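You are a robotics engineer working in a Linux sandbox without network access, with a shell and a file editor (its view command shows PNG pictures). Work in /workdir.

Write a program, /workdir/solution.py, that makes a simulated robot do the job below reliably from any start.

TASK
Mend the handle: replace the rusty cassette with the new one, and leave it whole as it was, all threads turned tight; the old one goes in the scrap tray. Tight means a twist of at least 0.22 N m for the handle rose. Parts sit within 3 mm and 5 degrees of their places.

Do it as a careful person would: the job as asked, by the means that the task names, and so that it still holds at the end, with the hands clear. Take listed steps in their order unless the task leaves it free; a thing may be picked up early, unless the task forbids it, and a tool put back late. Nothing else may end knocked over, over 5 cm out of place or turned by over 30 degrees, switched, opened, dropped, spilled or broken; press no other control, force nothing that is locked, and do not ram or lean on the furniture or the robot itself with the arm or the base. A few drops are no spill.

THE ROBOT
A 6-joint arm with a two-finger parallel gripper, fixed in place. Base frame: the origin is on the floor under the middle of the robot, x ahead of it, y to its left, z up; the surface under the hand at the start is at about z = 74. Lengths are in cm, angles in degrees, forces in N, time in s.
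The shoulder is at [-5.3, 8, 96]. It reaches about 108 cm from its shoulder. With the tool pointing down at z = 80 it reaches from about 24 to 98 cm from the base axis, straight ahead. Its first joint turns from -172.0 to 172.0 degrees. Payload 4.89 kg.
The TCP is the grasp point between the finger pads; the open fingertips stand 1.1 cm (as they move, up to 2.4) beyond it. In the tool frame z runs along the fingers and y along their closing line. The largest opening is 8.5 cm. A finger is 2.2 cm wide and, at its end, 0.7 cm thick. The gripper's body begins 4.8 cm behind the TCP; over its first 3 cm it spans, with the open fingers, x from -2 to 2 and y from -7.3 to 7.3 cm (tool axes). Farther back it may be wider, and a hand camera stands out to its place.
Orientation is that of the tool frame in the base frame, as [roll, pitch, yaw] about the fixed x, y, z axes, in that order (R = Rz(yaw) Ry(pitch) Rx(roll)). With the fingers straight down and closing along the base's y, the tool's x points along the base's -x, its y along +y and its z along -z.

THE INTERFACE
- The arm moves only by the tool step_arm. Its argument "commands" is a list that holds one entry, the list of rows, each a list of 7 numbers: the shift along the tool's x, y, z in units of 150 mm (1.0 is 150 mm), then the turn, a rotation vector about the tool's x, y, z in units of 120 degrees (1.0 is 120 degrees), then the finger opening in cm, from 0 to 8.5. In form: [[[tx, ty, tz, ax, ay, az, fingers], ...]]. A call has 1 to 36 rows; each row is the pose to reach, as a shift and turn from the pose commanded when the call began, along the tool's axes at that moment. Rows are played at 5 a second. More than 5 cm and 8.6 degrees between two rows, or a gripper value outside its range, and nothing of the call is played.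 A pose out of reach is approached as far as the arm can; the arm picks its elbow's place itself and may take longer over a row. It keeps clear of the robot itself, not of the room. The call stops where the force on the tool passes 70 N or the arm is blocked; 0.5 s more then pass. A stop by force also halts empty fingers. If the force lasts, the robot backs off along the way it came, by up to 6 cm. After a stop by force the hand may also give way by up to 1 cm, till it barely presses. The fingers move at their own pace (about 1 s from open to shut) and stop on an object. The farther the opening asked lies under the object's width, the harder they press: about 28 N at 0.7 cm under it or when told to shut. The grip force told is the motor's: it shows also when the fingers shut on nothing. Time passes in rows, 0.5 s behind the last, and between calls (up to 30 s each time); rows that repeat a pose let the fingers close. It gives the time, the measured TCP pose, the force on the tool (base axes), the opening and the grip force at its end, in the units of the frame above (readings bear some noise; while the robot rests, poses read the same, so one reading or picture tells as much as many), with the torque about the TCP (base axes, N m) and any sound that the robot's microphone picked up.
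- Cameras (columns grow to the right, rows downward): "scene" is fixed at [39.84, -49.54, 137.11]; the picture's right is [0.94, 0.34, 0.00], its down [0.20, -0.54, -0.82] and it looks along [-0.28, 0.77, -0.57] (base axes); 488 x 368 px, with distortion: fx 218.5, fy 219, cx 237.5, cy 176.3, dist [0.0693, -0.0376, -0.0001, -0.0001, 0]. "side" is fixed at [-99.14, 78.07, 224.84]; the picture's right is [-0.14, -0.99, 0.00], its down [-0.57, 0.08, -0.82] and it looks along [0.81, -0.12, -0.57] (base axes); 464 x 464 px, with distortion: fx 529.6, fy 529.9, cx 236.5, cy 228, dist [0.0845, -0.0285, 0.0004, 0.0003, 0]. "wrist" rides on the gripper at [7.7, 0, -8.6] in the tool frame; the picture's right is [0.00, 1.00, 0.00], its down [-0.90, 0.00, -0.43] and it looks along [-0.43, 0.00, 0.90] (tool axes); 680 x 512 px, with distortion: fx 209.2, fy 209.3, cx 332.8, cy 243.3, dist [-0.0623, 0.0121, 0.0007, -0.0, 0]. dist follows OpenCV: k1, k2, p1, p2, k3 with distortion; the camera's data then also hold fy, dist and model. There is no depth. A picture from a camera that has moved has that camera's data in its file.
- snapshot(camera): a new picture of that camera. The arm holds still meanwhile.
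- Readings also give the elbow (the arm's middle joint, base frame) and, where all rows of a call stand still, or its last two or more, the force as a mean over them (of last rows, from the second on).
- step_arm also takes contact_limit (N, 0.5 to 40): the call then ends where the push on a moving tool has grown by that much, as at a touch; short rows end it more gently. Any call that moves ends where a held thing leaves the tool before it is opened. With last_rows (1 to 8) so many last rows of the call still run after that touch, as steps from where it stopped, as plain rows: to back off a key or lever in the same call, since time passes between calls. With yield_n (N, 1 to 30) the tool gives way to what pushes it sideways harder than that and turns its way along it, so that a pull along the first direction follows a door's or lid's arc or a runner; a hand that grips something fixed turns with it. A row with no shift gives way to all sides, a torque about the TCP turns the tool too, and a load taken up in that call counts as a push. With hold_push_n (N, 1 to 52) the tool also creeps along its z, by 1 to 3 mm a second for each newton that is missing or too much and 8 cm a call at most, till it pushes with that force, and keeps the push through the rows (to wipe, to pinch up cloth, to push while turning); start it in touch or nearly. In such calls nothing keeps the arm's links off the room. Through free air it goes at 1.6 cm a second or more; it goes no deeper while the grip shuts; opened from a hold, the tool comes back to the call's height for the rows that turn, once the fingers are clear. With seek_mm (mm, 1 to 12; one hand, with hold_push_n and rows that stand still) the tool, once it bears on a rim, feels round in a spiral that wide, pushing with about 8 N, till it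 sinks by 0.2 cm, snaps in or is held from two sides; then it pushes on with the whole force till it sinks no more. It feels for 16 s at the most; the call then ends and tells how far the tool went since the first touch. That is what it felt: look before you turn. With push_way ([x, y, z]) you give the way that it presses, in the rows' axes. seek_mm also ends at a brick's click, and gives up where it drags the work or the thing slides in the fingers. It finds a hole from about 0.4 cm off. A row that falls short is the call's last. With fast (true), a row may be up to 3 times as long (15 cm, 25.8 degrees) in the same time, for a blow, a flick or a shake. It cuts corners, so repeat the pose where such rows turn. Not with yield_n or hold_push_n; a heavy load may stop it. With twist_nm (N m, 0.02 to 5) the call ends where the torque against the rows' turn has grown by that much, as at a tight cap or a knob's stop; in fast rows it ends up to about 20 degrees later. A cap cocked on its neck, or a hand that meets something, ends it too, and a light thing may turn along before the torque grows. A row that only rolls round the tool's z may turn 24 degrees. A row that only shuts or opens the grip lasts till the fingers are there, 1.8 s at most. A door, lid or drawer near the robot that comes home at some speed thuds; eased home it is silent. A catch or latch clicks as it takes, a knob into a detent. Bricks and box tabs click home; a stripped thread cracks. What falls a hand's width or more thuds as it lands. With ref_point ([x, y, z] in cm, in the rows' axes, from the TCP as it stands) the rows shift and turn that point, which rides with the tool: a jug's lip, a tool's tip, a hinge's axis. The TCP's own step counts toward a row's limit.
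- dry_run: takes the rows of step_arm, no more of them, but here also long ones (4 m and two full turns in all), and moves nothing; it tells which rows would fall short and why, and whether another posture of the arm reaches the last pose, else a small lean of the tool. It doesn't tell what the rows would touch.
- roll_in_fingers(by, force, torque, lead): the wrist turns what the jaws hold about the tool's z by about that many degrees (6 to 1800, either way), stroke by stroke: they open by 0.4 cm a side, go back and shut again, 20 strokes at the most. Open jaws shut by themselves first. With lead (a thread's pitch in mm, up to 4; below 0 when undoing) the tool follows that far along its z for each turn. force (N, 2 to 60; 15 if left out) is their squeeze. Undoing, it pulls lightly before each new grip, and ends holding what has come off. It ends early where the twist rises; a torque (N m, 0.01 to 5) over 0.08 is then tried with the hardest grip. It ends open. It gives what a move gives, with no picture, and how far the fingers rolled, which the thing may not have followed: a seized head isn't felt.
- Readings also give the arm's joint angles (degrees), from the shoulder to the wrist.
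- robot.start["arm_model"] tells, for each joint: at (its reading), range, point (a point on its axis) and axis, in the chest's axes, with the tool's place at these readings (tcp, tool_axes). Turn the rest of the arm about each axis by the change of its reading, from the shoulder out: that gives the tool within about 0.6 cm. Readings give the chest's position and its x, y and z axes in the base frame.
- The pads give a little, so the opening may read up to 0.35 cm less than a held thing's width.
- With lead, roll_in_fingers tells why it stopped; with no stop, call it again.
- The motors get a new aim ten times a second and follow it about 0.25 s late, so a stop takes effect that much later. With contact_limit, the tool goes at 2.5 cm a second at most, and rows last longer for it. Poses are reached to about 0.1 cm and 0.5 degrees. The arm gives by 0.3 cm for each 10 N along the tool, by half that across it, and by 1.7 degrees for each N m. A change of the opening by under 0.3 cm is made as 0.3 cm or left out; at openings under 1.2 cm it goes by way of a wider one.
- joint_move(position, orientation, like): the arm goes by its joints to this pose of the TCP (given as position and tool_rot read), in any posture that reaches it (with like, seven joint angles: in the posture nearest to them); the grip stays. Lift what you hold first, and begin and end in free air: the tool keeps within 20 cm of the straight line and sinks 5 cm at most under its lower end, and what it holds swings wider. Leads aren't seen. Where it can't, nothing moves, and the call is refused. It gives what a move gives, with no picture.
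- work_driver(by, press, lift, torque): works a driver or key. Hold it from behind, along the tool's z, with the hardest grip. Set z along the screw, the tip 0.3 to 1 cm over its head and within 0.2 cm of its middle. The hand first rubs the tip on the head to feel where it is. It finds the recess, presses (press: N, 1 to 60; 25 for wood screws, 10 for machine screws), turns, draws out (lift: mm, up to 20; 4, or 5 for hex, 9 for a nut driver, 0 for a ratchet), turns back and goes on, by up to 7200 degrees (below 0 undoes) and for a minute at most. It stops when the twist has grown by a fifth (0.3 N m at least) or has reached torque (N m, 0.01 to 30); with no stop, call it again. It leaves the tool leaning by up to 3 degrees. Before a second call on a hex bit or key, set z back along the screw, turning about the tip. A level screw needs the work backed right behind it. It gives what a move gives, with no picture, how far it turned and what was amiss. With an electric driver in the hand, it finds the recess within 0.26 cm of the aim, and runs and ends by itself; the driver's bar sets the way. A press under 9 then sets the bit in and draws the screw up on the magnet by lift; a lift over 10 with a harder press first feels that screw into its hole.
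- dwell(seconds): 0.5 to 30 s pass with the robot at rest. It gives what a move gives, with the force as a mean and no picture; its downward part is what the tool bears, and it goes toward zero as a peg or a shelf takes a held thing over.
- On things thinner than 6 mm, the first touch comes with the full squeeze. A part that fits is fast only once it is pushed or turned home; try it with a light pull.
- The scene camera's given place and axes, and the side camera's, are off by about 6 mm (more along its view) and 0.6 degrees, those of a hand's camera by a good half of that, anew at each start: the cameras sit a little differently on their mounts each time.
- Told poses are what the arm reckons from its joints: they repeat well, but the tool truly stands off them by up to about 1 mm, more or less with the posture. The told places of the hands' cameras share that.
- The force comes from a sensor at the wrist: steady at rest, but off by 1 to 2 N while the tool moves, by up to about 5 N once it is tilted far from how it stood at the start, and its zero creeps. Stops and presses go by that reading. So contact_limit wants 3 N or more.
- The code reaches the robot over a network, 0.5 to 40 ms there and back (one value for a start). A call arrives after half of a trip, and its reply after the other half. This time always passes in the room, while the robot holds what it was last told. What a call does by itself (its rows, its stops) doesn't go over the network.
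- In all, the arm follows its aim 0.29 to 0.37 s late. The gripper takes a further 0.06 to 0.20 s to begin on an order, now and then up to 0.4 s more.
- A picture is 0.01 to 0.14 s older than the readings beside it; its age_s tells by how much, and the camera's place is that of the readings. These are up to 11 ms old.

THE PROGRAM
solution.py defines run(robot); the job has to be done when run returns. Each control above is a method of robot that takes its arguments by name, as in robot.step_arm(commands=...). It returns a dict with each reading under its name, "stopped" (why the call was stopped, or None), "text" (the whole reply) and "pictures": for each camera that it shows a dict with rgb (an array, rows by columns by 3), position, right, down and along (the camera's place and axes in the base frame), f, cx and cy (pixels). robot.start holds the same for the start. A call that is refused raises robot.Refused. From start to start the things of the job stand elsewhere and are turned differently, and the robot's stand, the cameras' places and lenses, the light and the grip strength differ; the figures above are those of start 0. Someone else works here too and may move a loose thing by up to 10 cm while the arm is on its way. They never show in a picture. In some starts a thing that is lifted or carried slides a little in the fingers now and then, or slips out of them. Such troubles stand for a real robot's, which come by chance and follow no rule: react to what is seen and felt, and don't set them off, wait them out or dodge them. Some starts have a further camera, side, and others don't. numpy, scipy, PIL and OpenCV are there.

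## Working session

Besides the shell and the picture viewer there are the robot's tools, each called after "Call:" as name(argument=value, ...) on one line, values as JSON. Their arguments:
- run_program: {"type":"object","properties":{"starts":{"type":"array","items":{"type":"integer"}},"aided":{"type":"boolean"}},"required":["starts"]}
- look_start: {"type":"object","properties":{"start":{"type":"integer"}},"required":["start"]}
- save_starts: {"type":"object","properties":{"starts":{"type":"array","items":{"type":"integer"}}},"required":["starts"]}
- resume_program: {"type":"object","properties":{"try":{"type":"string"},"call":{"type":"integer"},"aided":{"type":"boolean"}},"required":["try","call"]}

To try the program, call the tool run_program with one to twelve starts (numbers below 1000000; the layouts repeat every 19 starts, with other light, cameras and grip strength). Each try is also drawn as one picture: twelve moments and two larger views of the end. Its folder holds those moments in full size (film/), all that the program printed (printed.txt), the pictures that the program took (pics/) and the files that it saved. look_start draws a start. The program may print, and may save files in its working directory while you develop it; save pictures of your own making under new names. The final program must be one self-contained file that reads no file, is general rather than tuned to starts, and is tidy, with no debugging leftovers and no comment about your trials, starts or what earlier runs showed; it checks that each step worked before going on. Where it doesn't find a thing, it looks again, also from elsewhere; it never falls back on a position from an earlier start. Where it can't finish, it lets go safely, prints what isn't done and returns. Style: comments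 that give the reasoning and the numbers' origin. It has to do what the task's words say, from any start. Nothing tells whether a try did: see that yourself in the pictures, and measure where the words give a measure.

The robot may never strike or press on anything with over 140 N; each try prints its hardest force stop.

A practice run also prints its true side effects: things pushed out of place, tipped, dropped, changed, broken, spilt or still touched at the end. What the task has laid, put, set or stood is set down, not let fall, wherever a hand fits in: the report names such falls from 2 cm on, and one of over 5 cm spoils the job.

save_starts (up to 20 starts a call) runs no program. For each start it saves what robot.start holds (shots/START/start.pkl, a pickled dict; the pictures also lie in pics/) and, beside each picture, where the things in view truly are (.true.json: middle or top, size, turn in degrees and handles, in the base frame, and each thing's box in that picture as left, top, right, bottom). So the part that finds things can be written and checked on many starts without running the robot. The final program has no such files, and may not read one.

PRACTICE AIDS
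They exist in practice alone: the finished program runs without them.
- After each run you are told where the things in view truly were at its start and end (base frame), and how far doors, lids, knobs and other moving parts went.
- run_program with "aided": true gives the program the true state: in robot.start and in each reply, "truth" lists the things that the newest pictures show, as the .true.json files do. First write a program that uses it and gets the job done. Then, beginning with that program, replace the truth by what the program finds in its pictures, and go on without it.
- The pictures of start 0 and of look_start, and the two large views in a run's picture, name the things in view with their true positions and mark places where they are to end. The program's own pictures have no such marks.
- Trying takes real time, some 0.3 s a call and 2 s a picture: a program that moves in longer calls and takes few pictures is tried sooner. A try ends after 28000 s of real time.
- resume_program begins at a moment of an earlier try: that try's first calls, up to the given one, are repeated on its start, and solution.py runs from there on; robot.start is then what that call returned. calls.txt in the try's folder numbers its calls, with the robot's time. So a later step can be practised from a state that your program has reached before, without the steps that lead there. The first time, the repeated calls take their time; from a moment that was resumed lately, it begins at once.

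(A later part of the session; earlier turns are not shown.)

Call:
run_program(starts=[3], aided=true)

```text
start 3: the program ran to its end; ended at 448 s after 222 calls; force stops 0; side effects: none; picture: runs/022_start3/film.png
truly, at the start (base frame, cm): cassette middle [6.9, 70.3, 74.4], turned -158.0 degrees; nylon bush middle [16.3, 75.7, 80.2], turned -45.0 degrees; handle rose middle [16.3, 75.7, 79.3], turned -45.0 degrees; door lever middle [20.3, 71.6, 83.0], turned -45.0 degrees; lev scrap top [45.3, 51.6, 74.4], turned -45.0 degrees; scrap tray middle [45.3, 51.6, 75.5], turned -45.0 degrees
truly, at the end (base frame, cm): cassette middle [16.3, 75.7, 79.2], turned 135.0 degrees; handle rose middle [16.3, 75.7, 79.3], turned -81.0 degrees; door lever middle [20.4, 71.6, 83.0], turned -44.0 degrees; rusty cassette middle [44.7, 53.4, 74.8], turned -160.0 degrees; lev scrap top [45.3, 51.6, 74.4], turned -45.0 degrees; scrap tray middle [45.3, 51.6, 75.5], turned -45.0 degrees; lever rest middle [3.2, 101.5, 76.1], turned -45.0 degrees
3 -1.66  0.1 ] tilt 0/0 5s
  [34s #7] find new cassette r 38 [ -2.87 -10.49  -3.98] tilt 5 score 0.55 err [-0.22 -0.14  0.03] tilt 5/0 5s
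  [54s #7] took lever [-90.   0.  -0.] held [-4.78  0.   -0.08] tcp [0.22 0.   5.78] [0.1, 0.8, 0.8] 1.88
  [75s #10] confirm lever True [11.56 -2.64  0.85] 0.52 err [ 0.14  0.26 -0.09] tilt 3/11
Done: take off the lever
  [86s #10] took rose [ 0.  0. -0.] held [-0.   -0.    1.48] tcp [0.08 0.03 2.41] [2.6, 0.0, 0.1] 5.2
  [156s #11] confirm rose True [6.02 0.06 0.8 ] 0.55 err [-0.18 -0.11  0.01] tilt 0/0
Done: unscrew the rose
  [164s #11] took bush [ 0.  0. -0.] held [ 0.02 -0.    2.19] tcp [-0.02  0.02  4.  ] [1.6, -0.9, 0.7] 1.8
  [176s #12] confirm bush True [-3.69 -3.6   0.6 ] 0.71 err [-0.2  -0.04  0.01] tilt 0/0
Done: take off the bush
  [185s #12] took rusty cassette [50.  0. -0.] held [ 0.05 -0.    1.98] tcp [-0.02  0.03  2.8 ] [0.6, 0.2, 0.2] 3.76
  [193s #13] confirm scrap tray True [36.02  4.36 -4.31] 0.40 err [-1.72  0.83  0.1 ] tilt 0/0
  [205s #14] confirm rusty cassette True [35.8   4.24 -3.52] 0.56 err [-0.25 -0.14  0.09] tilt 0/0
Done: put the rusty cassette in the scrap tray
  [210s #15] confirm new cassette True [ -2.87 -10.44  -4.  ] 0.67 err [-0.22 -0.09  0.01] tilt 0/0
   yaw err -0.3
  [216s #16] took new cassette [ 5.  0. -0.] held [0.04 0.   1.93] tcp [ -2.86 -10.4   -2.04] [1.1, -0.2, 0.9] 3.8
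  [226s #16] thread new cassette True [0.07 0.05 0.83] [2.5, -4.8, 4.0]
  [238s #16] touch -0.01 [0.5, 0.6, -0.6]
Done: fit the new cassette
  [241s #17] confirm bush True [-3.7  -3.61  0.6 ] 0.74 err [-0.21 -0.05  0.01] tilt 0/0
  [247s #17] took bush [ 5.  0. -0.] held [-0.02 -0.    2.19] tcp [-3.7  -3.63  2.79] [0.9, 0.4, 0.2] 1.76
  [255s #17] thread bush True [-0.02 -0.01  1.81] [0.5, -0.3, 4.4]
  [266s #17] touch +0.05 [1.0, 1.2, -0.3]
Done: put back the bush
  [268s #18] confirm rose True [6.   0.07 0.8 ] 0.56 err [-0.2  -0.1   0.01] tilt 0/0
  [276s #18] took rose [45.  0. -0.] held [0.04 0.   1.51] tcp [5.99 0.13 2.33] [1.2, 0.6, 0.5] 5.16
  [286s #18] thread rose True [0.08 0.02 1.22] [3.5, -1.5, 9.6]
  [297s #18] touch -0.04 [0.9, 0.5, -0.8]
  [401s #18] touch -0.03 [1.1, 0.2, -0.3]
Done: screw the rose tight
  [410s #21] confirm lever True [11.56 -2.71  0.85] 0.48 err [ 0.11  0.2  -0.1 ] tilt 3/11
  [419s #21] took lever [ 0.  0. -0.] held [-4.79 -0.   -0.09] tcp [11.56 -7.5   0.76] [0.7, 1.1, 0.2] 1.88
  [437s #21] thread lever True [5.34 0.02 5.88] [0.4, 0.1, 2.4]
Done: push the lever home
```

```bash
cd /workdir && cat build.sh && wc -l src/*.py && cat src/a_base.py src/b_view.py src/c_door.py
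```

```text
#!/bin/sh
# build.sh [extra practice files]: concatenates the modules into solution.py
cd /workdir; cat src/[a-h]_*.py "$@" > solution.py; python -c "import solution"
   46 src/a_base.py
   71 src/aided.py
  116 src/aided2.py
  120 src/b_view.py
   56 src/c_door.py
  156 src/d_shapes.py
  111 src/e_bench.py
  101 src/f_arm.py
  260 src/g_eye.py
  375 src/h_job.py
   65 src/motion.py
   15 src/t_lift.py
   53 src/z_debug.py
 1545 total
import cv2
import numpy as np
from scipy.optimize import least_squares
from scipy.spatial.transform import Rotation

UP = np.array([0.0, 0.0, 1.0])
DOWN = np.diag([-1.0, 1.0, -1.0])       # the tool's axes with the fingers down, at heading 0
RANDOM = np.random.default_rng(0)
FOUND = 0.3                             # least agreement with the pictures at which a part counts as seen


class Dropped(Exception):
    """The part is not where it was thought to be, or has left the fingers."""


class Failed(Exception):
    """The job cannot go on."""


def vec(*values):
    return np.array(values, float)


def unit(v):
    return v / np.maximum(np.linalg.norm(v, axis=-1, keepdims=True), 1e-9)


def rot(axes, degrees):
    return Rotation.from_euler(axes, degrees, degrees=True).as_matrix()


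def turn(rotvec):
    return Rotation.from_rotvec(rotvec, degrees=True).as_matrix()


def wrap(angle, period=360.0):
    return (angle + period / 2) % period - period / 2


def bearing(v):
    return np.degrees(np.arctan2(v[..., 1], v[..., 0]))


def fingertip(opening):
    """How far the fingertips stand beyond the TCP; they swing on an arc (felt on the table)."""
    return np.interp(opening, [0, 2.6, 3.8, 5.25, 7.0, 8.5], [2.45, 2.41, 2.25, 2.03, 1.6, 1.1])


def blur(image, sigma):
    return cv2.GaussianBlur(image, (0, 0), sigma)


def gripper_blocks(opening):
    """The gripper as blocks of eight corners (tool axes): pad, knuckle and link a side, and the body."""
    half, tip = opening / 2, fingertip(opening)

    def block(*ends):
        return np.array([[sign * x, y, z] for x, y0, y1, z in ends for y in (y0, y1) for sign in (-1, 1)])

    finger = [block((1.1, half, half + 0.75, tip), (1.1, half, half + 1.2, tip - 3.8)),
              block((1.35, half + 0.6, half + 1.4, tip - 2.0), (1.35, half + 0.2, half + 3.3, tip - 5.0)),
              block((1.9, half + 0.2, half + 3.3, tip - 4.5), (1.9, 0.5, 7.3, -7.5))]
    body = block((2.0, -2.5, 2.5, -4.8), (3.0, -3.8, 3.8, -8.0))
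    return finger + [corners * (1, -1, 1) for corners in finger] + [body]


class View:
    """A picture with its camera; `hand` is (TCP, tool axes, opening) for the wrist camera."""

    def __init__(self, picture, hand=None, mount=np.zeros(6)):
        self.picture, self.maps = picture, {}
        self.rgb = blur(picture["rgb"].astype(np.float32), 0.7)
        self.remount(mount)
        self.clear = np.pad(np.ones(np.subtract(self.rgb.shape[:2], 6), np.float32), 3)
        if hand is not None:
            tcp, axes, opening = hand
            for block in gripper_blocks(opening):
                outline = cv2.convexHull(np.round(self.project(tcp + block @ axes.T)).astype(np.int32))
                cv2.fillConvexPoly(self.clear, outline, 0)
            self.clear = cv2.erode(self.clear, np.ones((5, 5)))

    def remount(self, mount):
        """Correct the told camera pose by a shift (cm) and a turn (degrees) in its own axes."""
        axes = np.array([self.picture[k] for k in ("right", "down", "along")]).T
        self.position = self.picture["position"] + axes @ mount[:3]
        self.axes = axes @ turn(mount[3:])

    def project(self, points):
        local = (points - self.position.astype(points.dtype)) @ self.axes.astype(points.dtype)
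        depth = np.maximum(local[..., 2], 1e-3)
        # The lens polynomial folds back far outside the picture, so the angle is capped.
        x, y = (np.clip(local[..., k] / depth, -2.5, 2.5) for k in (0, 1))
        pic = self.picture
        k1, k2, p1, p2, k3 = map(float, pic.get("dist", np.zeros(5)))
        r2 = x * x + y * y
        gain = 1 + r2 * (k1 + r2 * (k2 + r2 * k3))
        u = x * gain + 2 * p1 * x * y + p2 * (r2 + 2 * x * x)
        v = y * gain + 2 * p2 * x * y + p1 * (r2 + 2 * y * y)
        return np.stack([pic["f"] * u + pic["cx"], pic.get("fy", pic["f"]) * v + pic["cy"]], -1)

    def sees(self, points):
        """Which points lie in the picture and not behind the gripper."""
        return (self.sample(self.project(points), self.clear) > 0.9) & ((points - self.position) @ self.axes[:, 2] > 1)

    def behind(self, points, balls, radius):
        """Which points are hidden by any of these balls."""
        rays, centres = unit(points - self.position), balls - self.position
        return ((centres ** 2).sum(-1) - (rays @ centres.T) ** 2 < radius ** 2).any(-1)

    def sample(self, pixels, image=None):
        image = self.rgb if image is None else image
        flat = pixels.reshape(-1, 2).astype(np.float32)
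        count = len(flat)
        flat = np.resize(flat, (-(-count // 1000), 1000, 2))    # remap takes under 32768 a side
        values = cv2.remap(image, flat, None, cv2.INTER_LINEAR, borderMode=cv2.BORDER_REPLICATE)
        return values.reshape(-1, *image.shape[2:])[:count].reshape(pixels.shape[:-1] + image.shape[2:])

    def colours(self, points):
        return self.sample(self.project(points))


def level_grid(centre, half, step, z):
    """Points of a level square, rows along y."""
    ticks = np.arange(-half, half + step / 2, step)
    x, y = np.meshgrid(centre[0] + ticks, centre[1] + ticks)
    return np.stack([x, y, np.full_like(x, z)], -1)


def is_green(rgb):
    return rgb[..., 1] > 1.06 * np.maximum(rgb[..., 0], 0.97 * rgb[..., 2]) + 2


def is_white(rgb):
    return (rgb.min(-1) > 0.72 * rgb.max(-1)) & (rgb.mean(-1) > 130) & ~is_green(rgb)


def door_candidates(views, centre, half, step):
    """Likely places (score, x, y, yaw modulo 180) of a white 20 x 12 cm top on a green table."""
    points = level_grid(centre, half, step, 78.4)
    white, green, seen = (np.zeros(points.shape[:2], np.float32) for _ in range(3))
    for view in views:
        # A view counts by how sharply it shows the spot.
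        sight = points - view.position
        weight = view.sees(points) * view.picture["f"] * np.abs(sight[..., 2]) ** 0.5 / (sight ** 2).sum(-1) ** 0.75
        rgb = view.colours(points)
        white += weight * is_white(rgb)
        green += weight * is_green(rgb)
        seen += weight
    white, green = white / (seen + 0.05), green / (seen + 0.05)

    def mean(image, zone):
        return cv2.filter2D(image, -1, (zone / zone.sum()).astype(np.float32))

    yaws, scores = np.arange(0, 180, 5), []
    for yaw in yaws:
        local = np.abs(level_grid((0, 0), 20, step, 0) @ rot("z", yaw))
        outside = np.maximum(local[..., 0] - 10, local[..., 1] - 6)
        contrast = mean(white, outside < 0) - mean(white, (outside > 0) & (outside < 2.5))
        scores.append(contrast * np.minimum(1, mean(green, (outside > 2) & (outside < 7)) / 0.6))
    scores = np.array(scores)
    best, found = scores.max(0), []
    while len(found) < 3:
        row, col = np.unravel_index(best.argmax(), best.shape)
        found.append((best[row, col], *points[row, col, :2], yaws[scores[:, row, col].argmax()]))
        best[np.linalg.norm(points - points[row, col], axis=-1) < 15] = -1
    return found


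def door_rim():
    """Points and tangents round the door's top, in the door's axes from its middle."""
    corners = np.array([[-10, -6, 0], [10, -6, 0], [10, 6, 0], [-10, 6, 0]], float)
    sides = np.roll(corners, -1, 0) - corners
    shares = np.linspace(0.04, 0.96, 40)[:, None, None]
    return (corners + shares * sides).reshape(-1, 3), np.tile(unit(sides), (len(shares), 1))


def fit_door(views, door, calibrate, height_spread=1e-3):
    """Fit the middle of the door's top (x, y, z, yaw) to its edges, and if asked the camera's mount too.

    Returns door, mount and the share of the rim in view that lies on an edge.
    """
    rim, tangents = door_rim()
    # The lever hides some of the rim, whichever way it points.
    lever = np.array([[x, 0, 5.85] for x in np.arange(-8.5, 9, 0.5)] + [[x, 0, z] for x in (-4, 4) for z in range(1, 6)])
    # The last unknown is how many pixels the bright top bleeds outward.
    prior = guess = np.concatenate([door, np.zeros(7)])
    spread = vec(50, 50, height_spread, 90, 0.3, 0.3, 0.6, 0.4, 0.4, 0.4, 0.5)
    if not calibrate:
        spread[4:] = 1e-3

    def on_door(x, points):
        return x[:3] + points @ rot("z", x[3]).T

    def pixels(view, x, points):
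        view.remount(x[4:10])
        return view.project(on_door(x, points))

    for reach in (14, 8, 4, 2.5, 2.5):
        offsets, matches = np.arange(-reach, reach + 0.1, 0.5), []
        for view in views:
            at, points = pixels(view, guess, rim), on_door(guess, rim)
            seen = view.sees(points) & ~view.behind(points, on_door(guess, lever), 1.5)
            outward = unit(pixels(view, guess, rim + 0.1 * tangents) - at)[:, ::-1] * (-1, 1)
            profile = view.sample(at[:, None] + offsets[:, None] * outward[:, None]).min(-1)
            # The weakest colour falls alike toward the brown sides and toward the green table.
            fall = profile[:, :-2] - profile[:, 2:]
            weights = np.maximum(fall - 0.5 * fall.max(1)[:, None], 0) + 1e-9
            weights *= np.abs(np.arange(fall.shape[1]) - fall.argmax(1)[:, None]) <= 3
            edges = at + (weights @ offsets[1:-1] / weights.sum(1))[:, None] * outward
            matches.append((view, edges, outward, seen & (fall.max(1) > 12), seen))

        def misses(x):
            return np.concatenate([((pixels(view, x, rim) - edges) * outward).sum(1)[sharp] + x[10]
                                   for view, edges, outward, sharp, _ in matches])

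        def residuals(x):
            miss = misses(x)
            return np.concatenate([miss / (1 + (7 * miss / reach) ** 2) ** 0.4, 0.5 * (x - prior) / spread])

        guess = least_squares(residuals, guess, x_scale="jac", max_nfev=25).x
    share = (np.abs(misses(guess)) < 1).sum() / max(sum(match[4].sum() for match in matches), 80)
    return guess[:4], guess[4:10], share
```

```bash
cd /workdir && cat src/d_shapes.py src/e_bench.py src/f_arm.py
```

```text
def circle(radius, z, count):
    angles = (np.arange(count) + 0.5) * 2 * np.pi / count
    return np.stack([radius * np.cos(angles), radius * np.sin(angles), np.full(count, z)], -1)


def rim(radius, z, face, outer=True):
    """Edge samples (point, tangent, the two faces that meet there, bulge) of a circle about z."""
    count = int(8 + 8 * radius)
    out, up = circle(1, 0, count), np.tile(face * UP, (count, 1))
    return circle(radius, z, count), np.cross(UP, out), up, out if outer else up, np.zeros(count)


def flanks(start, end, radius, count):
    """Edge samples of a cylinder's outline: points of its axis, moved across the line of sight."""
    points = np.repeat(np.linspace(start, end, count), 2, 0)
    along = np.tile(unit(np.subtract(end, start, dtype=float)), (2 * count, 1))
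    return points, along, 0 * along, 0 * along, np.tile([radius, -radius], count)


def square(half, z):
    """Edge samples of a square hole in a top face."""
    sides = np.repeat([rot("z", 90 * k) for k in range(4)], 4, 0)
    points = np.einsum("nij,nj->ni", sides, [[half, s * half, z] for s in (-0.6, -0.2, 0.2, 0.6)] * 4)
    return points, sides[:, :, 1], sides[:, :, 2], sides[:, :, 2], np.zeros(16)


def patch(points, face, sign=1.0):
    """Colour samples (point, face, whether the part's colour is due there)."""
    return points, np.tile(face * UP, (len(points), 1)), np.full(len(points), sign)


def brass(r, g, b):
    return (b < 0.56 * g) & (g > 0.55 * r) & (r > 0.9 * g)


def rust(r, g, b):
    return (g < 0.88 * r) & (g > 0.42 * r) & (b > 0.62 * g) & (g < 0.45)


def black(r, g, b):
    return (np.abs(r - g) < 0.03 + 0.1 * g) & (np.abs(b - g) < 0.03 + 0.15 * g) & (g < 0.5)


def red(r, g, b):
    return (r > 1.9 * g) & (r > 1.9 * b) & (r > 0.2)


def chrome(r, g, b):
    return (g < 1.1 * r) & (b > 0.72 * r) & (g > 0.25)


class Shape:
    """A part in its own axes (z up as it sits on the spindle): its edges, colours and hull."""

    def __init__(self, colour, edges, patches, rings):
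        self.colour, self.rings, self.hull = colour, rings, np.concatenate(rings)
        self.edges = [np.concatenate(column).astype(np.float32) for column in zip(*edges)]
        self.patches = [np.concatenate(column).astype(np.float32) for column in zip(*patches)]


# Sizes in cm, measured in rectified hand-camera pictures and by gripping. A round part's origin
# is its middle; the lever's lies in the bar, 5 cm from the neck; the tray's is under its middle.
DISC_RIMS = [rim(1.9, 0.4, 1), rim(1.9, -0.4, -1)]
DISC_HULL = [circle(radius, z, 16) for radius in (1.9, 1.0) for z in (-0.4, 0.4)]
CASSETTE = Shape(brass, DISC_RIMS + [rim(0.87, 0.4, 1, False)],
                 [patch(circle(1.7, 0.4, 8), 1), patch(circle(0.7, 0.4, 4), 1), patch(circle(1.2, 0.4, 6), 1, -1),
                  patch(circle(1.7, -0.4, 6), -1), patch(circle(1.2, -0.4, 12), -1)], DISC_HULL)
SQUARE_HOLE = Shape(brass, [square(0.43, 0.4)], [patch(circle(0.7, 0.4, 4), 1)], DISC_HULL)
RUSTY = Shape(rust, DISC_RIMS, [patch(circle(radius, 0.4 * face, 8), face) for radius in (0.8, 1.6) for face in (1, -1)],
              DISC_HULL)
BUSH = Shape(black, [rim(1.83, -0.4, 1), rim(1.83, -0.6, -1), rim(0.88, 0.6, 1, False), rim(0.62, -0.6, -1, False)],
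             [patch(circle(1.5, -0.5, 12), 0), patch(circle(0.75, 0.4, 4), 0)],
             [circle(1.85, -0.6, 16), circle(1.85, -0.4, 16), circle(0.9, -0.4, 12), circle(0.9, 0.6, 12)])
ROSE = Shape(chrome, [rim(2.47, 0.8, 1), rim(2.6, -0.8, -1), rim(0.97, 0.8, 1, False), rim(0.97, 0.6, -1, False),
                      rim(2.25, -0.8, -1, False), flanks((0, 0, -0.5), (0, 0, 0.4), 2.6, 2)],
             [patch(circle(1.5, 0.7, 6), 0), patch(circle(2.1, 0.7, 10), 0)],
             [circle(2.6, -0.8, 24), circle(2.5, 0.8, 24), circle(1.4, 0.8, 12)])
ELBOW, ALONG_BAR = vec(-5, 0, 0), rot("y", 90)
NECK_END = rim(0.95, -3.45, -1)
LEVER = Shape(chrome, [flanks((-4.4, 0, 0), (7.2, 0, 0), 0.95, 16), flanks((-5, 0, -0.3), (-5, 0, -3.3), 0.95, 6),
                       (NECK_END[0] + ELBOW,) + NECK_END[1:],
                       [column @ ALONG_BAR.T if column.ndim == 2 else column for column in rim(0.9, 7.4, 1)]],
              [patch(np.linspace((-5, 0, 0), (7, 0, 0), 13), 0), patch(np.linspace((-5, 0, -1), (-5, 0, -3), 3), 0)],
              [circle(0.95, z, 8) + ELBOW for z in (-3.45, -2.3, -1.2, 0)]
              + [circle(0.95, x, 10) @ ALONG_BAR.T for x in np.linspace(-5, 7.4, 11)])
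TRAY_RIM = np.array([[-6.5, -5, 3], [6.5, -5, 3], [6.5, 5, 3], [-6.5, 5, 3]])
TRAY = Shape(red, [flanks(0.85 * a + 0.15 * b, 0.15 * a + 0.85 * b, 0, 6)
                   for a, b in zip(TRAY_RIM, np.roll(TRAY_RIM, -1, 0))],
             [patch(level_grid((0, 0), 1, 0.5, 3).reshape(-1, 3) * (5.5, 4, 1), 0)], [TRAY_RIM * (1, 1, 0), TRAY_RIM])


def evidence(view, colour, white, sigma):
    """Per pixel: edge strength by doubled direction (two channels), colour match, and clear sight."""
    if (colour, sigma) not in view.maps:
        def gradients(image):
            gx, gy = (cv2.Sobel(image, -1, *order, scale=1 / 8) for order in ((1, 0), (0, 1)))
            return (gx * gx).sum(-1), (gy * gy).sum(-1), (gx * gy).sum(-1)

        # Logarithms let dark edges count. Shadows are soft, so what survives a blur is taken off.
        image = np.log(view.rgb + 30)
        xx, yy, xy = gradients(image)
        sharp = np.sqrt(xx + yy) - np.sqrt(sum(gradients(blur(image, 2.5))[:2]))
        sharp = np.maximum(sharp - np.median(np.abs(sharp)), 0)
        sharp = sharp / (sharp + 0.03) / (xx + yy + 1e-9) * np.hypot(1, sigma)
        match = colour(*np.moveaxis(view.rgb / white, -1, 0)) * 2.0 - 1
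        layers = np.stack([sharp * (xx - yy), sharp * 2 * xy, match, np.ones_like(match)], -1)
        view.maps[colour, sigma] = blur((layers * view.clear[..., None]).astype(np.float32), sigma)
    return view.maps[colour, sigma]


def agreement(shape, views, white, centres, axes, sigma, stride=1):
    """How well each pose explains the pictures: about 0 for chance, 0.5 to 0.8 for the part itself."""
    points, tangents, face, wall, bulge = (column[::stride] for column in shape.edges)
    spots, spot_faces, due = (column[::stride] for column in shape.patches)
    centres, back = centres.astype(np.float32), axes.astype(np.float32).transpose(0, 2, 1)
    sums = np.zeros((4, len(centres)))
    for view in views:
        maps = evidence(view, shape.colour, white, sigma)
        eye = ((view.position - centres)[:, None] @ axes).astype(np.float32)    # in the part's axes
        sight = eye - points
        shown = np.maximum((sight * face).sum(-1), (sight * wall).sum(-1)) >= 0
        at = centres[:, None] + (points + bulge[:, None] * unit(np.cross(tangents, sight))) @ back
        pixels = view.project(at)
        dx, dy = np.moveaxis(unit(view.project(at + 0.2 * tangents @ back) - pixels), -1, 0)
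        values = view.sample(pixels, maps)
        across = values[..., 0] * (dy * dy - dx * dx) - values[..., 1] * 2 * dx * dy
        sums[:2] += (shown * across).sum(1), (shown * values[..., 3]).sum(1)
        shown = ((eye - spots) * spot_faces).sum(-1) >= 0
        values = view.sample(view.project(centres[:, None] + spots @ back), maps)
        sums[2:] += (shown * due * values[..., 2]).sum(1), (shown * values[..., 3]).sum(1)
    # The added counts keep a pose that is hardly in sight from scoring.
    return sums[0] / (sums[1] + 0.15 * len(points)) + 0.3 * (sums[2] / (sums[3] + 0.1 * len(spots)) - 1) + 0.1


def climb(score, centres, axes, stages, shifts, turns):
    """Improve many poses side by side by random steps, dropping the worst from stage to stage.

    A stage is (blur in pixels, step in cm, poses kept, rounds). `shifts` scales the step along the
    base's axes, and `turns` gives degrees per cm of step about the part's own.
    """
    brood = 30
    for sigma, step, kept, rounds in stages:
        best = np.argsort(-score(centres, axes, sigma))[:kept]
        centres, axes = centres[best], axes[best]
        for _ in range(rounds):
            size = step * RANDOM.random((len(centres) * brood, 1))
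            size[::brood] = 0
            moved = np.repeat(centres, brood, 0) + size * shifts * RANDOM.normal(size=(len(size), 3))
            turned = np.repeat(axes, brood, 0) @ turn(size * turns * RANDOM.normal(size=(len(size), 3)))
            scores = score(moved, turned, sigma).reshape(-1, brood)
            best = scores.argmax(1) + brood * np.arange(len(centres))
            centres, axes = moved[best], turned[best]
    best = scores.max(1).argmax()
    return centres[best], axes[best], scores.max()


def tool_axes(heading, pitch=0.0, roll=0.0):
    """Heading runs from the camera to the fingers; a positive pitch raises the camera."""
    return rot("z", heading) @ DOWN @ rot("y", pitch) @ rot("x", roll)


def tilt(axes):
    return np.degrees(np.arccos(np.clip(axes[..., 2, 2], -1, 1)))


def hand_points(opening):
    """Points that fill the gripper and its camera (tool axes), closely enough to catch the spindle."""
    camera = np.array([[x, y, z] for z in (-7.4, -11) for y in (-3, 3) for x in (3, 9.3)])
    shares = np.stack(np.meshgrid(*(np.linspace(0, 1, n) for n in (4, 3, 4))), -1).reshape(-1, 1, 3)
    corners = np.array([[k >> 2, k >> 1 & 1, k & 1] for k in range(8)])
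    weights = np.where(corners, shares, 1 - shares).prod(-1)
    return np.concatenate([weights @ block for block in gripper_blocks(opening) + [camera]])


def placed(points, centres, axes):
    """Points of a body at one pose or at many."""
    return centres[..., None, :] + points @ np.swapaxes(axes, -1, -2)


class Part:
    """A loose thing and where it is believed to be."""

    def __init__(self, name, shape, width=0.0, grip=(0, 0, 0), spare=0.0, seat=0.0, top=0.0, park=(0, 0)):
        self.name, self.shape = name, shape
        self.width, self.grip, self.spare = width, vec(*grip), spare    # grip: the TCP in the part's axes
        self.seat, self.top, self.park = seat, top, park
        self.centre = self.axes = None
        self.state = "lost"     # or "mounted" (known to sit on the spindle), "loose", "held"


class Bench:
    """The work place as a map of heights, for settling guessed poses and keeping the hand clear."""

    HALF, STEP, COARSE = 54, 0.15, 0.6

    def __init__(self, door, robot_base):
        self.origin, self.yaw = door[:3], door[3]
        self.table = self.origin[2] - 4.4
        self.axes = rot("z", self.yaw)
        self.axes[:, 1] *= np.sign((self.origin - robot_base) @ self.axes[:, 1])
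        self.front = bearing(self.axes[:, 1])       # the heading with the camera on the robot's side
        self.parts, self.tray = [], Part("scrap tray", TRAY)
        self.cells = level_grid(self.origin, self.HALF, self.COARSE, self.table)
        self.seen, self.bare = (np.zeros(self.cells.shape[:2], bool) for _ in range(2))

    def at(self, x, y, z):
        """From the spindle's foot: x along the lever, y away from the robot, z up."""
        return self.origin + self.axes @ vec(x, y, z)

    def box(self, x0, x1, y0, y1, top):
        return np.array([self.at(x, y, top) for x in (x0, x1) for y in (y0, y1)])

    def note(self, view):
        seen = view.sees(self.cells)
        self.seen |= seen
        self.bare |= seen & is_green(view.colours(self.cells))

    def pixels(self, points, step):
        return (points[..., :2] - self.origin[:2] + self.HALF) / step

    def strangers(self):
        """Heights of whatever else covers the table, and of what lies beyond its edge."""
        covered = (self.seen & ~self.bare).astype(np.uint8)
        known = [self.box(-10, 18, -10, 10, 0)]
        if self.tray.centre is not None:
            known.append(placed(TRAY_RIM * 1.6, self.tray.centre, self.tray.axes))
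        for corners in known:
            cv2.fillConvexPoly(covered, cv2.convexHull(np.int32(self.pixels(corners, self.COARSE))), 0)
        covered = cv2.morphologyEx(covered, cv2.MORPH_OPEN, cv2.getStructuringElement(cv2.MORPH_ELLIPSE, (9, 9)))
        # Their height is unknown; the tallest is the leaflet, which leans back and stands 27 cm.
        return np.minimum(2 * self.COARSE * cv2.distanceTransform(covered, cv2.DIST_L2, 3), 27)

    def ground(self, without=None, margin=0.0, spindle=True):
        """A function that gives the height of what stands at or within `margin` of given points."""
        solids = [self.box(-6, 14, -6, 6, 0), self.box(-7.2, -6, -0.8, 0.8, -1.3), self.origin + circle(2.2, 0.4, 24)]
        for x in (-3, 11):      # the brackets
            solids += [self.box(x - 1, x + 1, -8.2, 8.2, -4.2), self.box(x - 1, x + 1, -6.2, 6.2, -2)]
        if spindle:
            solids.append(self.box(-0.4, 0.4, -0.4, 0.4, 4.5))
        if self.tray.centre is not None and without is not self.tray:
            outer, inner, floor = (placed(TRAY_RIM * scale, self.tray.centre, self.tray.axes)
                                   for scale in ((1, 1, 1), (0.85, 0.8, 1), (1, 1, 0.13)))
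            solids += [floor] + [np.array([outer[k - 1], outer[k], inner[k - 1], inner[k]]) for k in range(4)]
        for part in self.parts:
            if part is not without and part.state in ("mounted", "loose"):
                rings = [placed(ring, part.centre, part.axes) for ring in part.shape.rings]
                solids += [np.concatenate(pair) for pair in zip(rings, rings[1:])]
        size = int(2 * self.HALF / self.STEP) + 1
        heights = cv2.resize(self.strangers(), (size, size)) + np.float32(self.table)
        for solid in sorted(solids, key=lambda points: points[:, 2].max()):
            outline = cv2.convexHull(np.round(self.pixels(solid, self.STEP)).astype(np.int32))
            cv2.fillConvexPoly(heights, outline, float(solid[:, 2].max()))
        reach = 2 * int(round(margin / self.STEP)) + 1
        heights = cv2.dilate(heights, cv2.getStructuringElement(cv2.MORPH_ELLIPSE, (reach, reach)))

        def height(points):
            cell = np.clip(self.pixels(points, self.STEP) + 0.5, 0, size - 1).astype(np.int32)
            return heights[cell[..., 1], cell[..., 0]]

        return height


def gap(points, ground):
    """The least height of a set of points over the ground."""
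    return (points[..., 2] - ground(points)).min(-1)


class Arm:
    """Moves in base coordinates. Rows count from the commanded pose, so that pose is kept track of."""

    def __init__(self, robot):
        self.robot, self.reading = robot, robot.start
        self.base = vec(*robot.start["chest position"]) + robot.start["arm_model"]["point"][0]
        self.opening, self.held_width, self.heard = 8.5, None, ""
        self.resync()

    @property
    def measured(self):
        return vec(*self.reading["position"]), rot("xyz", self.reading["tool_rot"])

    def resync(self):
        self.tcp, self.axes = self.measured

    def outward(self, tcp):
        """The heading in the middle of the last joint's range; the wrist stands 13.3 cm off the arm's plane."""
        way = tcp - self.base
        return bearing(way) - np.degrees(np.arcsin(13.3 / np.maximum(np.hypot(way[..., 0], way[..., 1]), 14)))

    def wrist(self, tcp, axes):
        """The places of the last two wrist joints (link lengths from the arm's model)."""
        outer = tcp - 24.2 * axes[..., 2]
        angle = np.radians(self.outward(outer))
        left = np.stack([-np.sin(angle), np.cos(angle), 0 * angle], -1)
        return outer, outer - 10 * unit(np.cross(axes[..., 2], left)) - 13.3 * left

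    def reaches(self, tcp, axes):
        """Upper arm and forearm span 81.7 cm; a little is kept back from the stretched posture."""
        return np.linalg.norm(self.wrist(tcp, axes)[1] - self.base, axis=-1) < 81.2

    def angles(self, tcp, axes):
        """Heading, pitch and roll, with the heading unwrapped so that no move crosses the wrist's stop."""
        heading, pitch, roll = Rotation.from_matrix(axes @ DOWN).as_euler("ZYX", degrees=True).T
        middle = self.outward(tcp - 24.2 * axes[..., 2])
        return np.stack([middle + wrap(heading - middle), pitch, -roll], -1)

    def path(self, tcp, axes, step, swing=8.0):
        start, end = self.angles(self.tcp, self.axes), self.angles(tcp, axes)
        count = int(np.ceil(max(np.linalg.norm(tcp - self.tcp) / step, np.abs(end - start).sum() / swing, 0.5)))
        shares = np.arange(1, count + 1) / count
        return [(self.tcp + share * (tcp - self.tcp), tool_axes(*(start + share * (end - start)))) for share in shares]

    def play(self, poses, **limits):
        """One call through the poses; True if it was stopped."""
        rows = [[*self.axes.T @ (tcp - self.tcp) / 15,
                 *Rotation.from_matrix(self.axes.T @ axes).as_rotvec(degrees=True) / 120, self.opening]
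                for tcp, axes in poses]
        self.reading = self.robot.step_arm(commands=[np.array(rows).tolist()], **limits)
        why, text = self.reading["stopped"] or "", self.reading["text"]
        self.heard += " ".join(line for line in text.splitlines() if line.startswith("heard"))
        if "row's line" in why:
            # After a touch the command stays on the line that was being followed.
            way = unit(poses[-1][0] - self.tcp)
            self.tcp = self.tcp + way * ((self.measured[0] - self.tcp) @ way)
        elif why or "out of reach" in text:
            self.resync()
        else:
            self.tcp, self.axes = poses[-1]
        if self.held_width and ("left the tool" in why or self.reading["gripper_width"] < self.held_width - 0.45):
            self.held_width = None
            raise Dropped
        return bool(why)

    def move(self, tcp=None, axes=None, step=3.0, swing=8.0, rest=0, **limits):
        """Go straight, `step` cm and `swing` degrees a row, then stand for `rest` rows; True if stopped."""
        poses = self.path(self.tcp if tcp is None else tcp, self.axes if axes is None else axes, step, swing)
        for k, (place, turned) in enumerate(poses):
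            for _ in range(200):    # what is out of reach is drawn in toward the robot
                if self.reaches(place, turned):
                    break
                place = place - 0.2 * unit((place - self.base) * (1, 1, 0))
            poses[k] = place, turned
        poses += poses[-1:] * rest
        # A rotation vector must stay under half a turn within one call.
        turning = np.abs(self.angles(*poses[-1]) - self.angles(self.tcp, self.axes)).sum() > 170
        size = int(170 / swing) if turning else 36
        return any(self.play(poses[k:k + size], **limits) for k in range(0, len(poses), size))

    def to_height(self, z, **options):
        return self.move(vec(*self.tcp[:2], z), **options)

    def settle(self):
        """In free air the measured pose tells what is commanded; this keeps rounding from adding up."""
        tcp, axes = self.measured
        self.tcp = self.tcp + 0.3 * (tcp - self.tcp)
        self.axes = self.axes @ turn(0.3 * Rotation.from_matrix(self.axes.T @ axes).as_rotvec(degrees=True))

    def grip(self, width):
        """Close with the full squeeze; True if something of that width is held."""
        self.opening = max(width - 1.3, 0)
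        self.move(rest=2)
        self.held_width = width if abs(self.reading["gripper_width"] - width) < 0.35 else None
        return self.held_width is not None

    def open(self, opening):
        self.opening, self.held_width = opening, None
        self.move(rest=1)
```

```bash
cd /workdir && cat src/g_eye.py
```

```text
class Surveyor:
    """Finds the door and the parts with the hand camera, and moves the hand about above them."""

    def __init__(self, robot):
        self.robot, self.arm = robot, Arm(robot)
        self.bench, self.mount, self.white = None, np.zeros(6), None
        self.load = np.zeros((0, 3))        # hull of the held part, in the tool's axes

    def look(self):
        picture = self.robot.snapshot(camera="wrist")["pictures"]["wrist"]
        view = View(picture, (*self.arm.measured, self.arm.reading["gripper_width"]), self.mount)
        if self.bench:
            self.bench.note(view)
        return view

    def look_from(self, tcp, axes):
        if self.bench:
            self.travel(tcp, axes, rest=1)
        else:
            self.arm.move(tcp, axes, rest=1)
        return self.look()

    def travel(self, tcp, axes, without=None, rest=0):
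        """Go to this pose or as low over it as is safe: up, then across with 1 cm to spare."""
        arm = self.arm
        places, turned = map(np.array, zip((arm.tcp, arm.axes), *arm.path(tcp, axes, 1.0, 4.0)))
        points = placed(np.concatenate([hand_points(arm.opening), self.load]), places, turned)
        cruise = (places[:, 2] + 1.0 - gap(points, self.bench.ground(without, margin=1.0))).max()
        step = 2.0 if arm.held_width else 3.5
        if arm.tcp[2] < cruise - 0.05 and arm.to_height(cruise, step=step):
            raise Dropped
        if arm.move(vec(*tcp[:2], max(tcp[2], cruise)), axes, step=step, rest=rest):
            raise Dropped
        arm.settle()

    def touch(self, point, heading, force=4.0):
        """Lower the fingertips, 2.6 cm apart, onto what lies near this point; the height they find."""
        arm = self.arm
        arm.open(2.6)
        tcp = point + fingertip(2.6) * UP
        self.travel(tcp, tool_axes(heading))
        arm.to_height(min(tcp[2] + 1.3, arm.tcp[2]), step=0.5, contact_limit=force)
        arm.to_height(tcp[2] - 1.0, step=0.15, contact_limit=force)
        height = arm.measured[0][2] - fingertip(2.6)
        arm.to_height(arm.tcp[2] + 1.5)
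        arm.settle()
        return height

    # ---- the door

    def spot_door(self):
        """The middle of the door's top to a centimetre or so, as (x, y, z, yaw), and a view of it."""
        arm, start = self.arm, self.robot.start
        views = [View(picture, (*arm.measured, 8.5) if name == "wrist" else None)
                 for name, picture in start["pictures"].items()]
        high = max(arm.tcp[2], 103.0)       # over the leaflet's top
        arm.to_height(high)
        tried = []

        def likeliest():
            found = [c for c in door_candidates(views, arm.base, 105, 1.0)
                     if all(np.hypot(*np.subtract(c[1:3], old)) > 8 for old in tried)]
            return found[0] if found else (0.0, *arm.tcp[:2], 0.0)

        for attempt in range(6):
            score, x, y, _ = likeliest()
            if score < 0.4 or attempt:      # nothing convincing: look all round from here
                middle = arm.outward(arm.tcp)
                views += [self.look_from(arm.tcp, tool_axes(middle + swing, -30)) for swing in (-110, -35, 35, 110)]
            else:
                middle = arm.outward(arm.tcp)
                swing = np.clip(wrap(bearing(vec(x, y, 0) - arm.tcp) - middle), -130, 130)
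                views.append(self.look_from(arm.tcp, tool_axes(middle + swing, -30)))
            score, x, y, _ = likeliest()
            tried.append((x, y))
            if score < 0.25:
                continue
            way = unit(vec(x, y, 0) - arm.base * (1, 1, 0))
            views.append(self.look_from(vec(x, y, high) - 17 * way, tool_axes(bearing(way), -20)))
            score, x, y, yaw = door_candidates(views[-1:], (x, y), 30, 0.5)[0]
            if score > 0.5:
                return vec(x, y, 78.4, yaw), views[-1]
        raise Failed("the door was not found")

    def survey(self):
        """Measure the door and the camera's true mount together, from views that differ in heading and pitch."""
        door, view = self.spot_door()
        door = fit_door([view], door, False)[0]
        rough, views = Bench(door, self.arm.base), [view]
        for x, y, z, swing, pitch in ((0, -9, 13, 0, -25), (3, -3, 12, -80, 0), (0, -2, 13, 0, 0),
                                      (-3, -3, 12, 80, 0), (-5, -3, 11.5, 75, 20)):
            side = np.sign(np.linalg.det(rough.axes))
            views.append(self.look_from(rough.at(side * x, y, z), tool_axes(rough.front + swing, pitch)))
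        door = fit_door(views, fit_door(views, door, False)[0], True, 1.0)[0]
        top = door[:3] + (level_grid((0, 0), 5, 0.5, 0).reshape(-1, 3) * (1.8, 1, 1)) @ rot("z", door[3]).T
        self.white = np.median(np.concatenate([view.colours(top)[view.sees(top)] for view in views]), 0)

        # The spindle stands 4 cm off the middle, and the lever points to the far end.
        ends = rot("z", door[3] + vec(0, 180)[:, None])
        feet = door[:3] - 4 * ends[:, :, 0]
        end = np.argmax(agreement(ROSE, views, self.white, feet + 0.9 * UP, ends, 1.5)
                        + agreement(LEVER, views, self.white, feet + ends @ vec(5, 0, 5.85), ends, 1.5))
        door[3] += 180 * end
        self.bench = Bench(vec(*feet[end], door[3]), self.arm.base)

        # Pictures tell height poorly, so it is felt; that also settles the camera's place along its view.
        self.arm.move(self.bench.at(9, -4.4, 12), tool_axes(self.bench.front))
        door[2] = self.touch(self.bench.at(9, -4.4, 0), self.bench.front)
        self.arm.to_height(door[2] + 10)
        door, self.mount, share = fit_door(views, door, True)
        if share < 0.7:
            raise Failed("the door's edges are not where they should be")
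        self.bench = Bench(vec(*door[:3] - 4 * rot("z", door[3])[:, 0], door[3]), self.arm.base)
        for view in views:
            view.remount(self.mount)
            self.bench.note(view)
        return views

    # ---- the parts

    def on_spindle(self, part, centres, axes):
        hole = centres + axes @ (ELBOW - 2.5 * UP if part.shape is LEVER else 0 * UP)
        return (np.linalg.norm((hole - self.bench.origin)[..., :2], axis=-1) < 0.7) & (tilt(axes) % 150 < 30)

    def scorer(self, part, views):
        """Agreement with the pictures, less a little for sinking into things or hovering over them."""
        ground = self.bench.ground(part, spindle=False)

        def score(centres, axes, sigma):
            over = gap(placed(part.shape.hull[::2], centres, axes), ground)
            hover = np.where(self.on_spindle(part, centres, axes), 0, np.clip(over - 0.2, 0, 2))
            return (agreement(part.shape, views, self.white, centres, axes, sigma, 2 if sigma > 2 else 1)
                    - 0.2 * np.clip(-over - 0.15, 0, 2) - 0.1 * hover)

        return score

    def guesses(self, part, views, centre, radius, count):
        """Random poses that rest on the bench, where some view shows the part's colour."""
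        ground = self.bench.ground(part, spindle=False)
        cells = level_grid(centre, radius, 0.5, 0).reshape(-1, 3)
        cells[:, 2] = ground(cells) + 0.8
        likely = np.max([view.sample(view.project(cells), evidence(view, part.shape.colour, self.white, 3))[:, 2]
                         + view.sees(cells) - 1 for view in views], 0) > -0.6
        cells = cells[likely & (cells[:, 2] < self.bench.origin[2] + 4)]
        if not len(cells):
            return centre[None], np.eye(3)[None]
        centres = cells[RANDOM.integers(len(cells), size=count)] + RANDOM.uniform(-0.4, 0.4, (count, 3))
        kind, (roll, pitch, yaw) = RANDOM.random(count), RANDOM.uniform(-180, 180, (3, count))
        if part.shape is TRAY:
            roll, pitch = 0 * roll, 0 * pitch
        elif part.shape is LEVER:       # on its side, hanging by its neck, or propped up anyhow
            roll, pitch = np.where(kind < 0.4, 90 * np.sign(roll), roll * 0.7), np.where(kind % 0.2 < 0.1, 0, pitch / 4)
        else:                           # on either face, on its rim, or propped up anyhow
            roll, pitch = np.select([kind < 0.2, kind < 0.3, kind < 0.4], [0, 180, 90], roll), 0 * pitch
        axes = rot("xyz", np.stack([roll, pitch, yaw], -1))
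        centres[:, 2] -= gap(placed(part.shape.hull[::2], centres, axes), ground)
        if part.shape is not TRAY:      # or caught on the spindle
            few = slice(count // 20)
            lean = RANDOM.normal(size=(count // 20, 3)) * (7, 7, 0)
            axes[few] = turn(lean) @ rot("z", yaw[few, None]) @ rot("x", 180.0 * (kind[few, None] < 0.15))
            centres[few] = self.bench.origin + RANDOM.uniform(part.seat, part.seat + 4, (count // 20, 1)) * UP
            centres[few] -= axes[few] @ ELBOW * (part.shape is LEVER)
        return centres, axes

    def refine(self, part, views, centres, axes, stages, level=False):
        turns = {LEVER: (30, 8, 8), TRAY: (0, 0, 8)}.get(part.shape, (25, 25, 0))
        if level or part.shape is TRAY:
            return climb(self.scorer(part, views), centres, axes, stages, vec(1, 1, 0), turns * UP)
        return climb(self.scorer(part, views), centres, axes, stages, np.ones(3), vec(*turns))

    def find(self, part, views, centre, radius):
        """The best pose within `radius` of `centre`, as (centre, axes, score)."""
        score, kept = self.scorer(part, views), []
        for _ in range(12 if part.shape is LEVER else 3):
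            centres, axes = self.guesses(part, views, centre, radius, 15000)
            best = np.argsort(-score(centres, axes, 3))[:400]
            kept.append((centres[best], axes[best]))
        centres, axes = map(np.concatenate, zip(*kept))
        # One pose for each place and lean, lest the best guess crowd out the rest.
        order = np.argsort(-score(centres, axes, 3))
        keys = np.hstack([centres / 0.8, axes[:, :, 2] / 0.4, axes[:, :, 0] / 0.2 * (part.shape is LEVER)])[order]
        order = order[np.unique(np.round(keys), axis=0, return_index=True)[1]]
        return self.refine(part, views, centres[order], axes[order],
                           [(3, 0.5, 150, 2), (1.8, 0.3, 80, 3), (1, 0.15, 16, 4), (0.6, 0.06, 3, 6)])

    def views_of(self, point):
        """Three views from different sides, high enough to pass over a part in any position."""
        headings = self.bench.front + vec(-80, 0, 80)
        if abs(wrap(bearing(-self.arm.axes[:, 0]) - self.bench.front - 80)) < 80:
            headings = headings[::-1]
        tcp = vec(*point[:2], self.bench.origin[2] + 10.5)
        return [self.look_from(tcp + rot("z", heading) @ vec(1.5, 0, 0), tool_axes(heading)) for heading in headings]

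    def wide_views(self, high):
        bench = self.bench
        return [self.look_from(bench.at(x, y, high), tool_axes(bench.front + swing))
                for x, y, swing in ((-8, -10, 60), (6, -16, 0), (6, -4, 0), (22, -8, -60))]

    def believe(self, part, views, centre, axes):
        """Note the pose. What lies nearly level does lie level, at its support's height."""
        if part.shape is RUSTY and axes[2, 2] < 0:      # scrap has no wrong side
            axes = axes @ rot("x", 180)
        if part.shape not in (LEVER, TRAY) and min(tilt(axes), 180 - tilt(axes)) < 8:
            axes = rot("x", 180.0 * (axes[2, 2] < 0))
            over = gap(placed(part.shape.hull, centre, axes), self.bench.ground(part, spindle=False))
            if self.on_spindle(part, centre, axes):
                centre = vec(*self.bench.origin[:2], centre[2] - over * (over < 0.4))
                axes = rot("z", self.bench.yaw) @ axes
            elif abs(over) < 0.3:
                centre, axes, _ = self.refine(part, views, (centre - over * UP)[None], axes[None],
                                              [(0.6, 0.1, 1, 5)], level=True)
        part.centre, part.axes, part.state = centre, axes, "loose"

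    def search(self, part):
        """Find a part anew: near its last place first, then over the whole bench."""
        part.state, views = "lost", []
        for high in (None, 13, 19):
            if high is None and part.centre is None:
                continue
            if high is None:
                views = self.views_of(part.centre)
                centre, axes, score = self.find(part, views, part.centre, 14)
            else:
                views = views[-3:] + self.wide_views(high)
                centre, axes, score = self.find(part, views, self.bench.at(8, -3, 0), 38)
            if high is not None or np.linalg.norm((centre - part.centre)[:2]) > 5:
                views = self.views_of(centre)
                centre, axes, score = self.find(part, views, centre, 4)
            if score > FOUND:
                return self.believe(part, views, centre, axes)
        raise Failed(f"the {part.name} was not found")

    def confirm(self, part):
        """Check from above that a part still lies as believed, and correct its place."""
        if part.shape is LEVER:
            views = self.views_of(part.centre)
            axes = part.axes @ rot("x", np.linspace(-40, 40, 9)[:, None])
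            centre, axes, score = self.refine(part, views, np.tile(part.centre, (9, 1)), axes,
                                              [(2, 0.3, 9, 3), (1, 0.15, 4, 4), (0.6, 0.06, 2, 6)])
        else:
            views = [self.look_from(part.centre + 6.5 * UP, tool_axes(self.bench.front))]
            centres = level_grid(part.centre, 1.5, 0.15, part.centre[2]).reshape(-1, 3)
            centre, axes, score = self.refine(part, views, centres, np.tile(part.axes, (len(centres), 1, 1)),
                                              [(1.2, 0.2, 20, 2), (0.6, 0.06, 4, 4)], level=True)
        if score > FOUND + 0.05:
            self.believe(part, views, centre, axes)
        return score > FOUND + 0.05

    def locate(self, part):
        if part.state == "lost" or part.state == "loose" and not self.confirm(part):
            self.search(part)

    def square_yaw(self, part, view):
        """Turn the cassette's axes to its square hole, the centre being allowed a little play."""
        spins = part.axes @ rot("z", np.repeat(np.arange(0, 90, 5.0), 25)[:, None])
        centres = np.tile(level_grid(part.centre, 0.12, 0.06, part.centre[2]).reshape(-1, 3), (18, 1))
        part.axes = climb(lambda c, a, sigma: agreement(SQUARE_HOLE, [view], self.white, c, a, sigma),
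                          centres, spins, [(0.6, 0.04, 6, 4)], vec(1, 1, 0), 80 * UP)[1]
```

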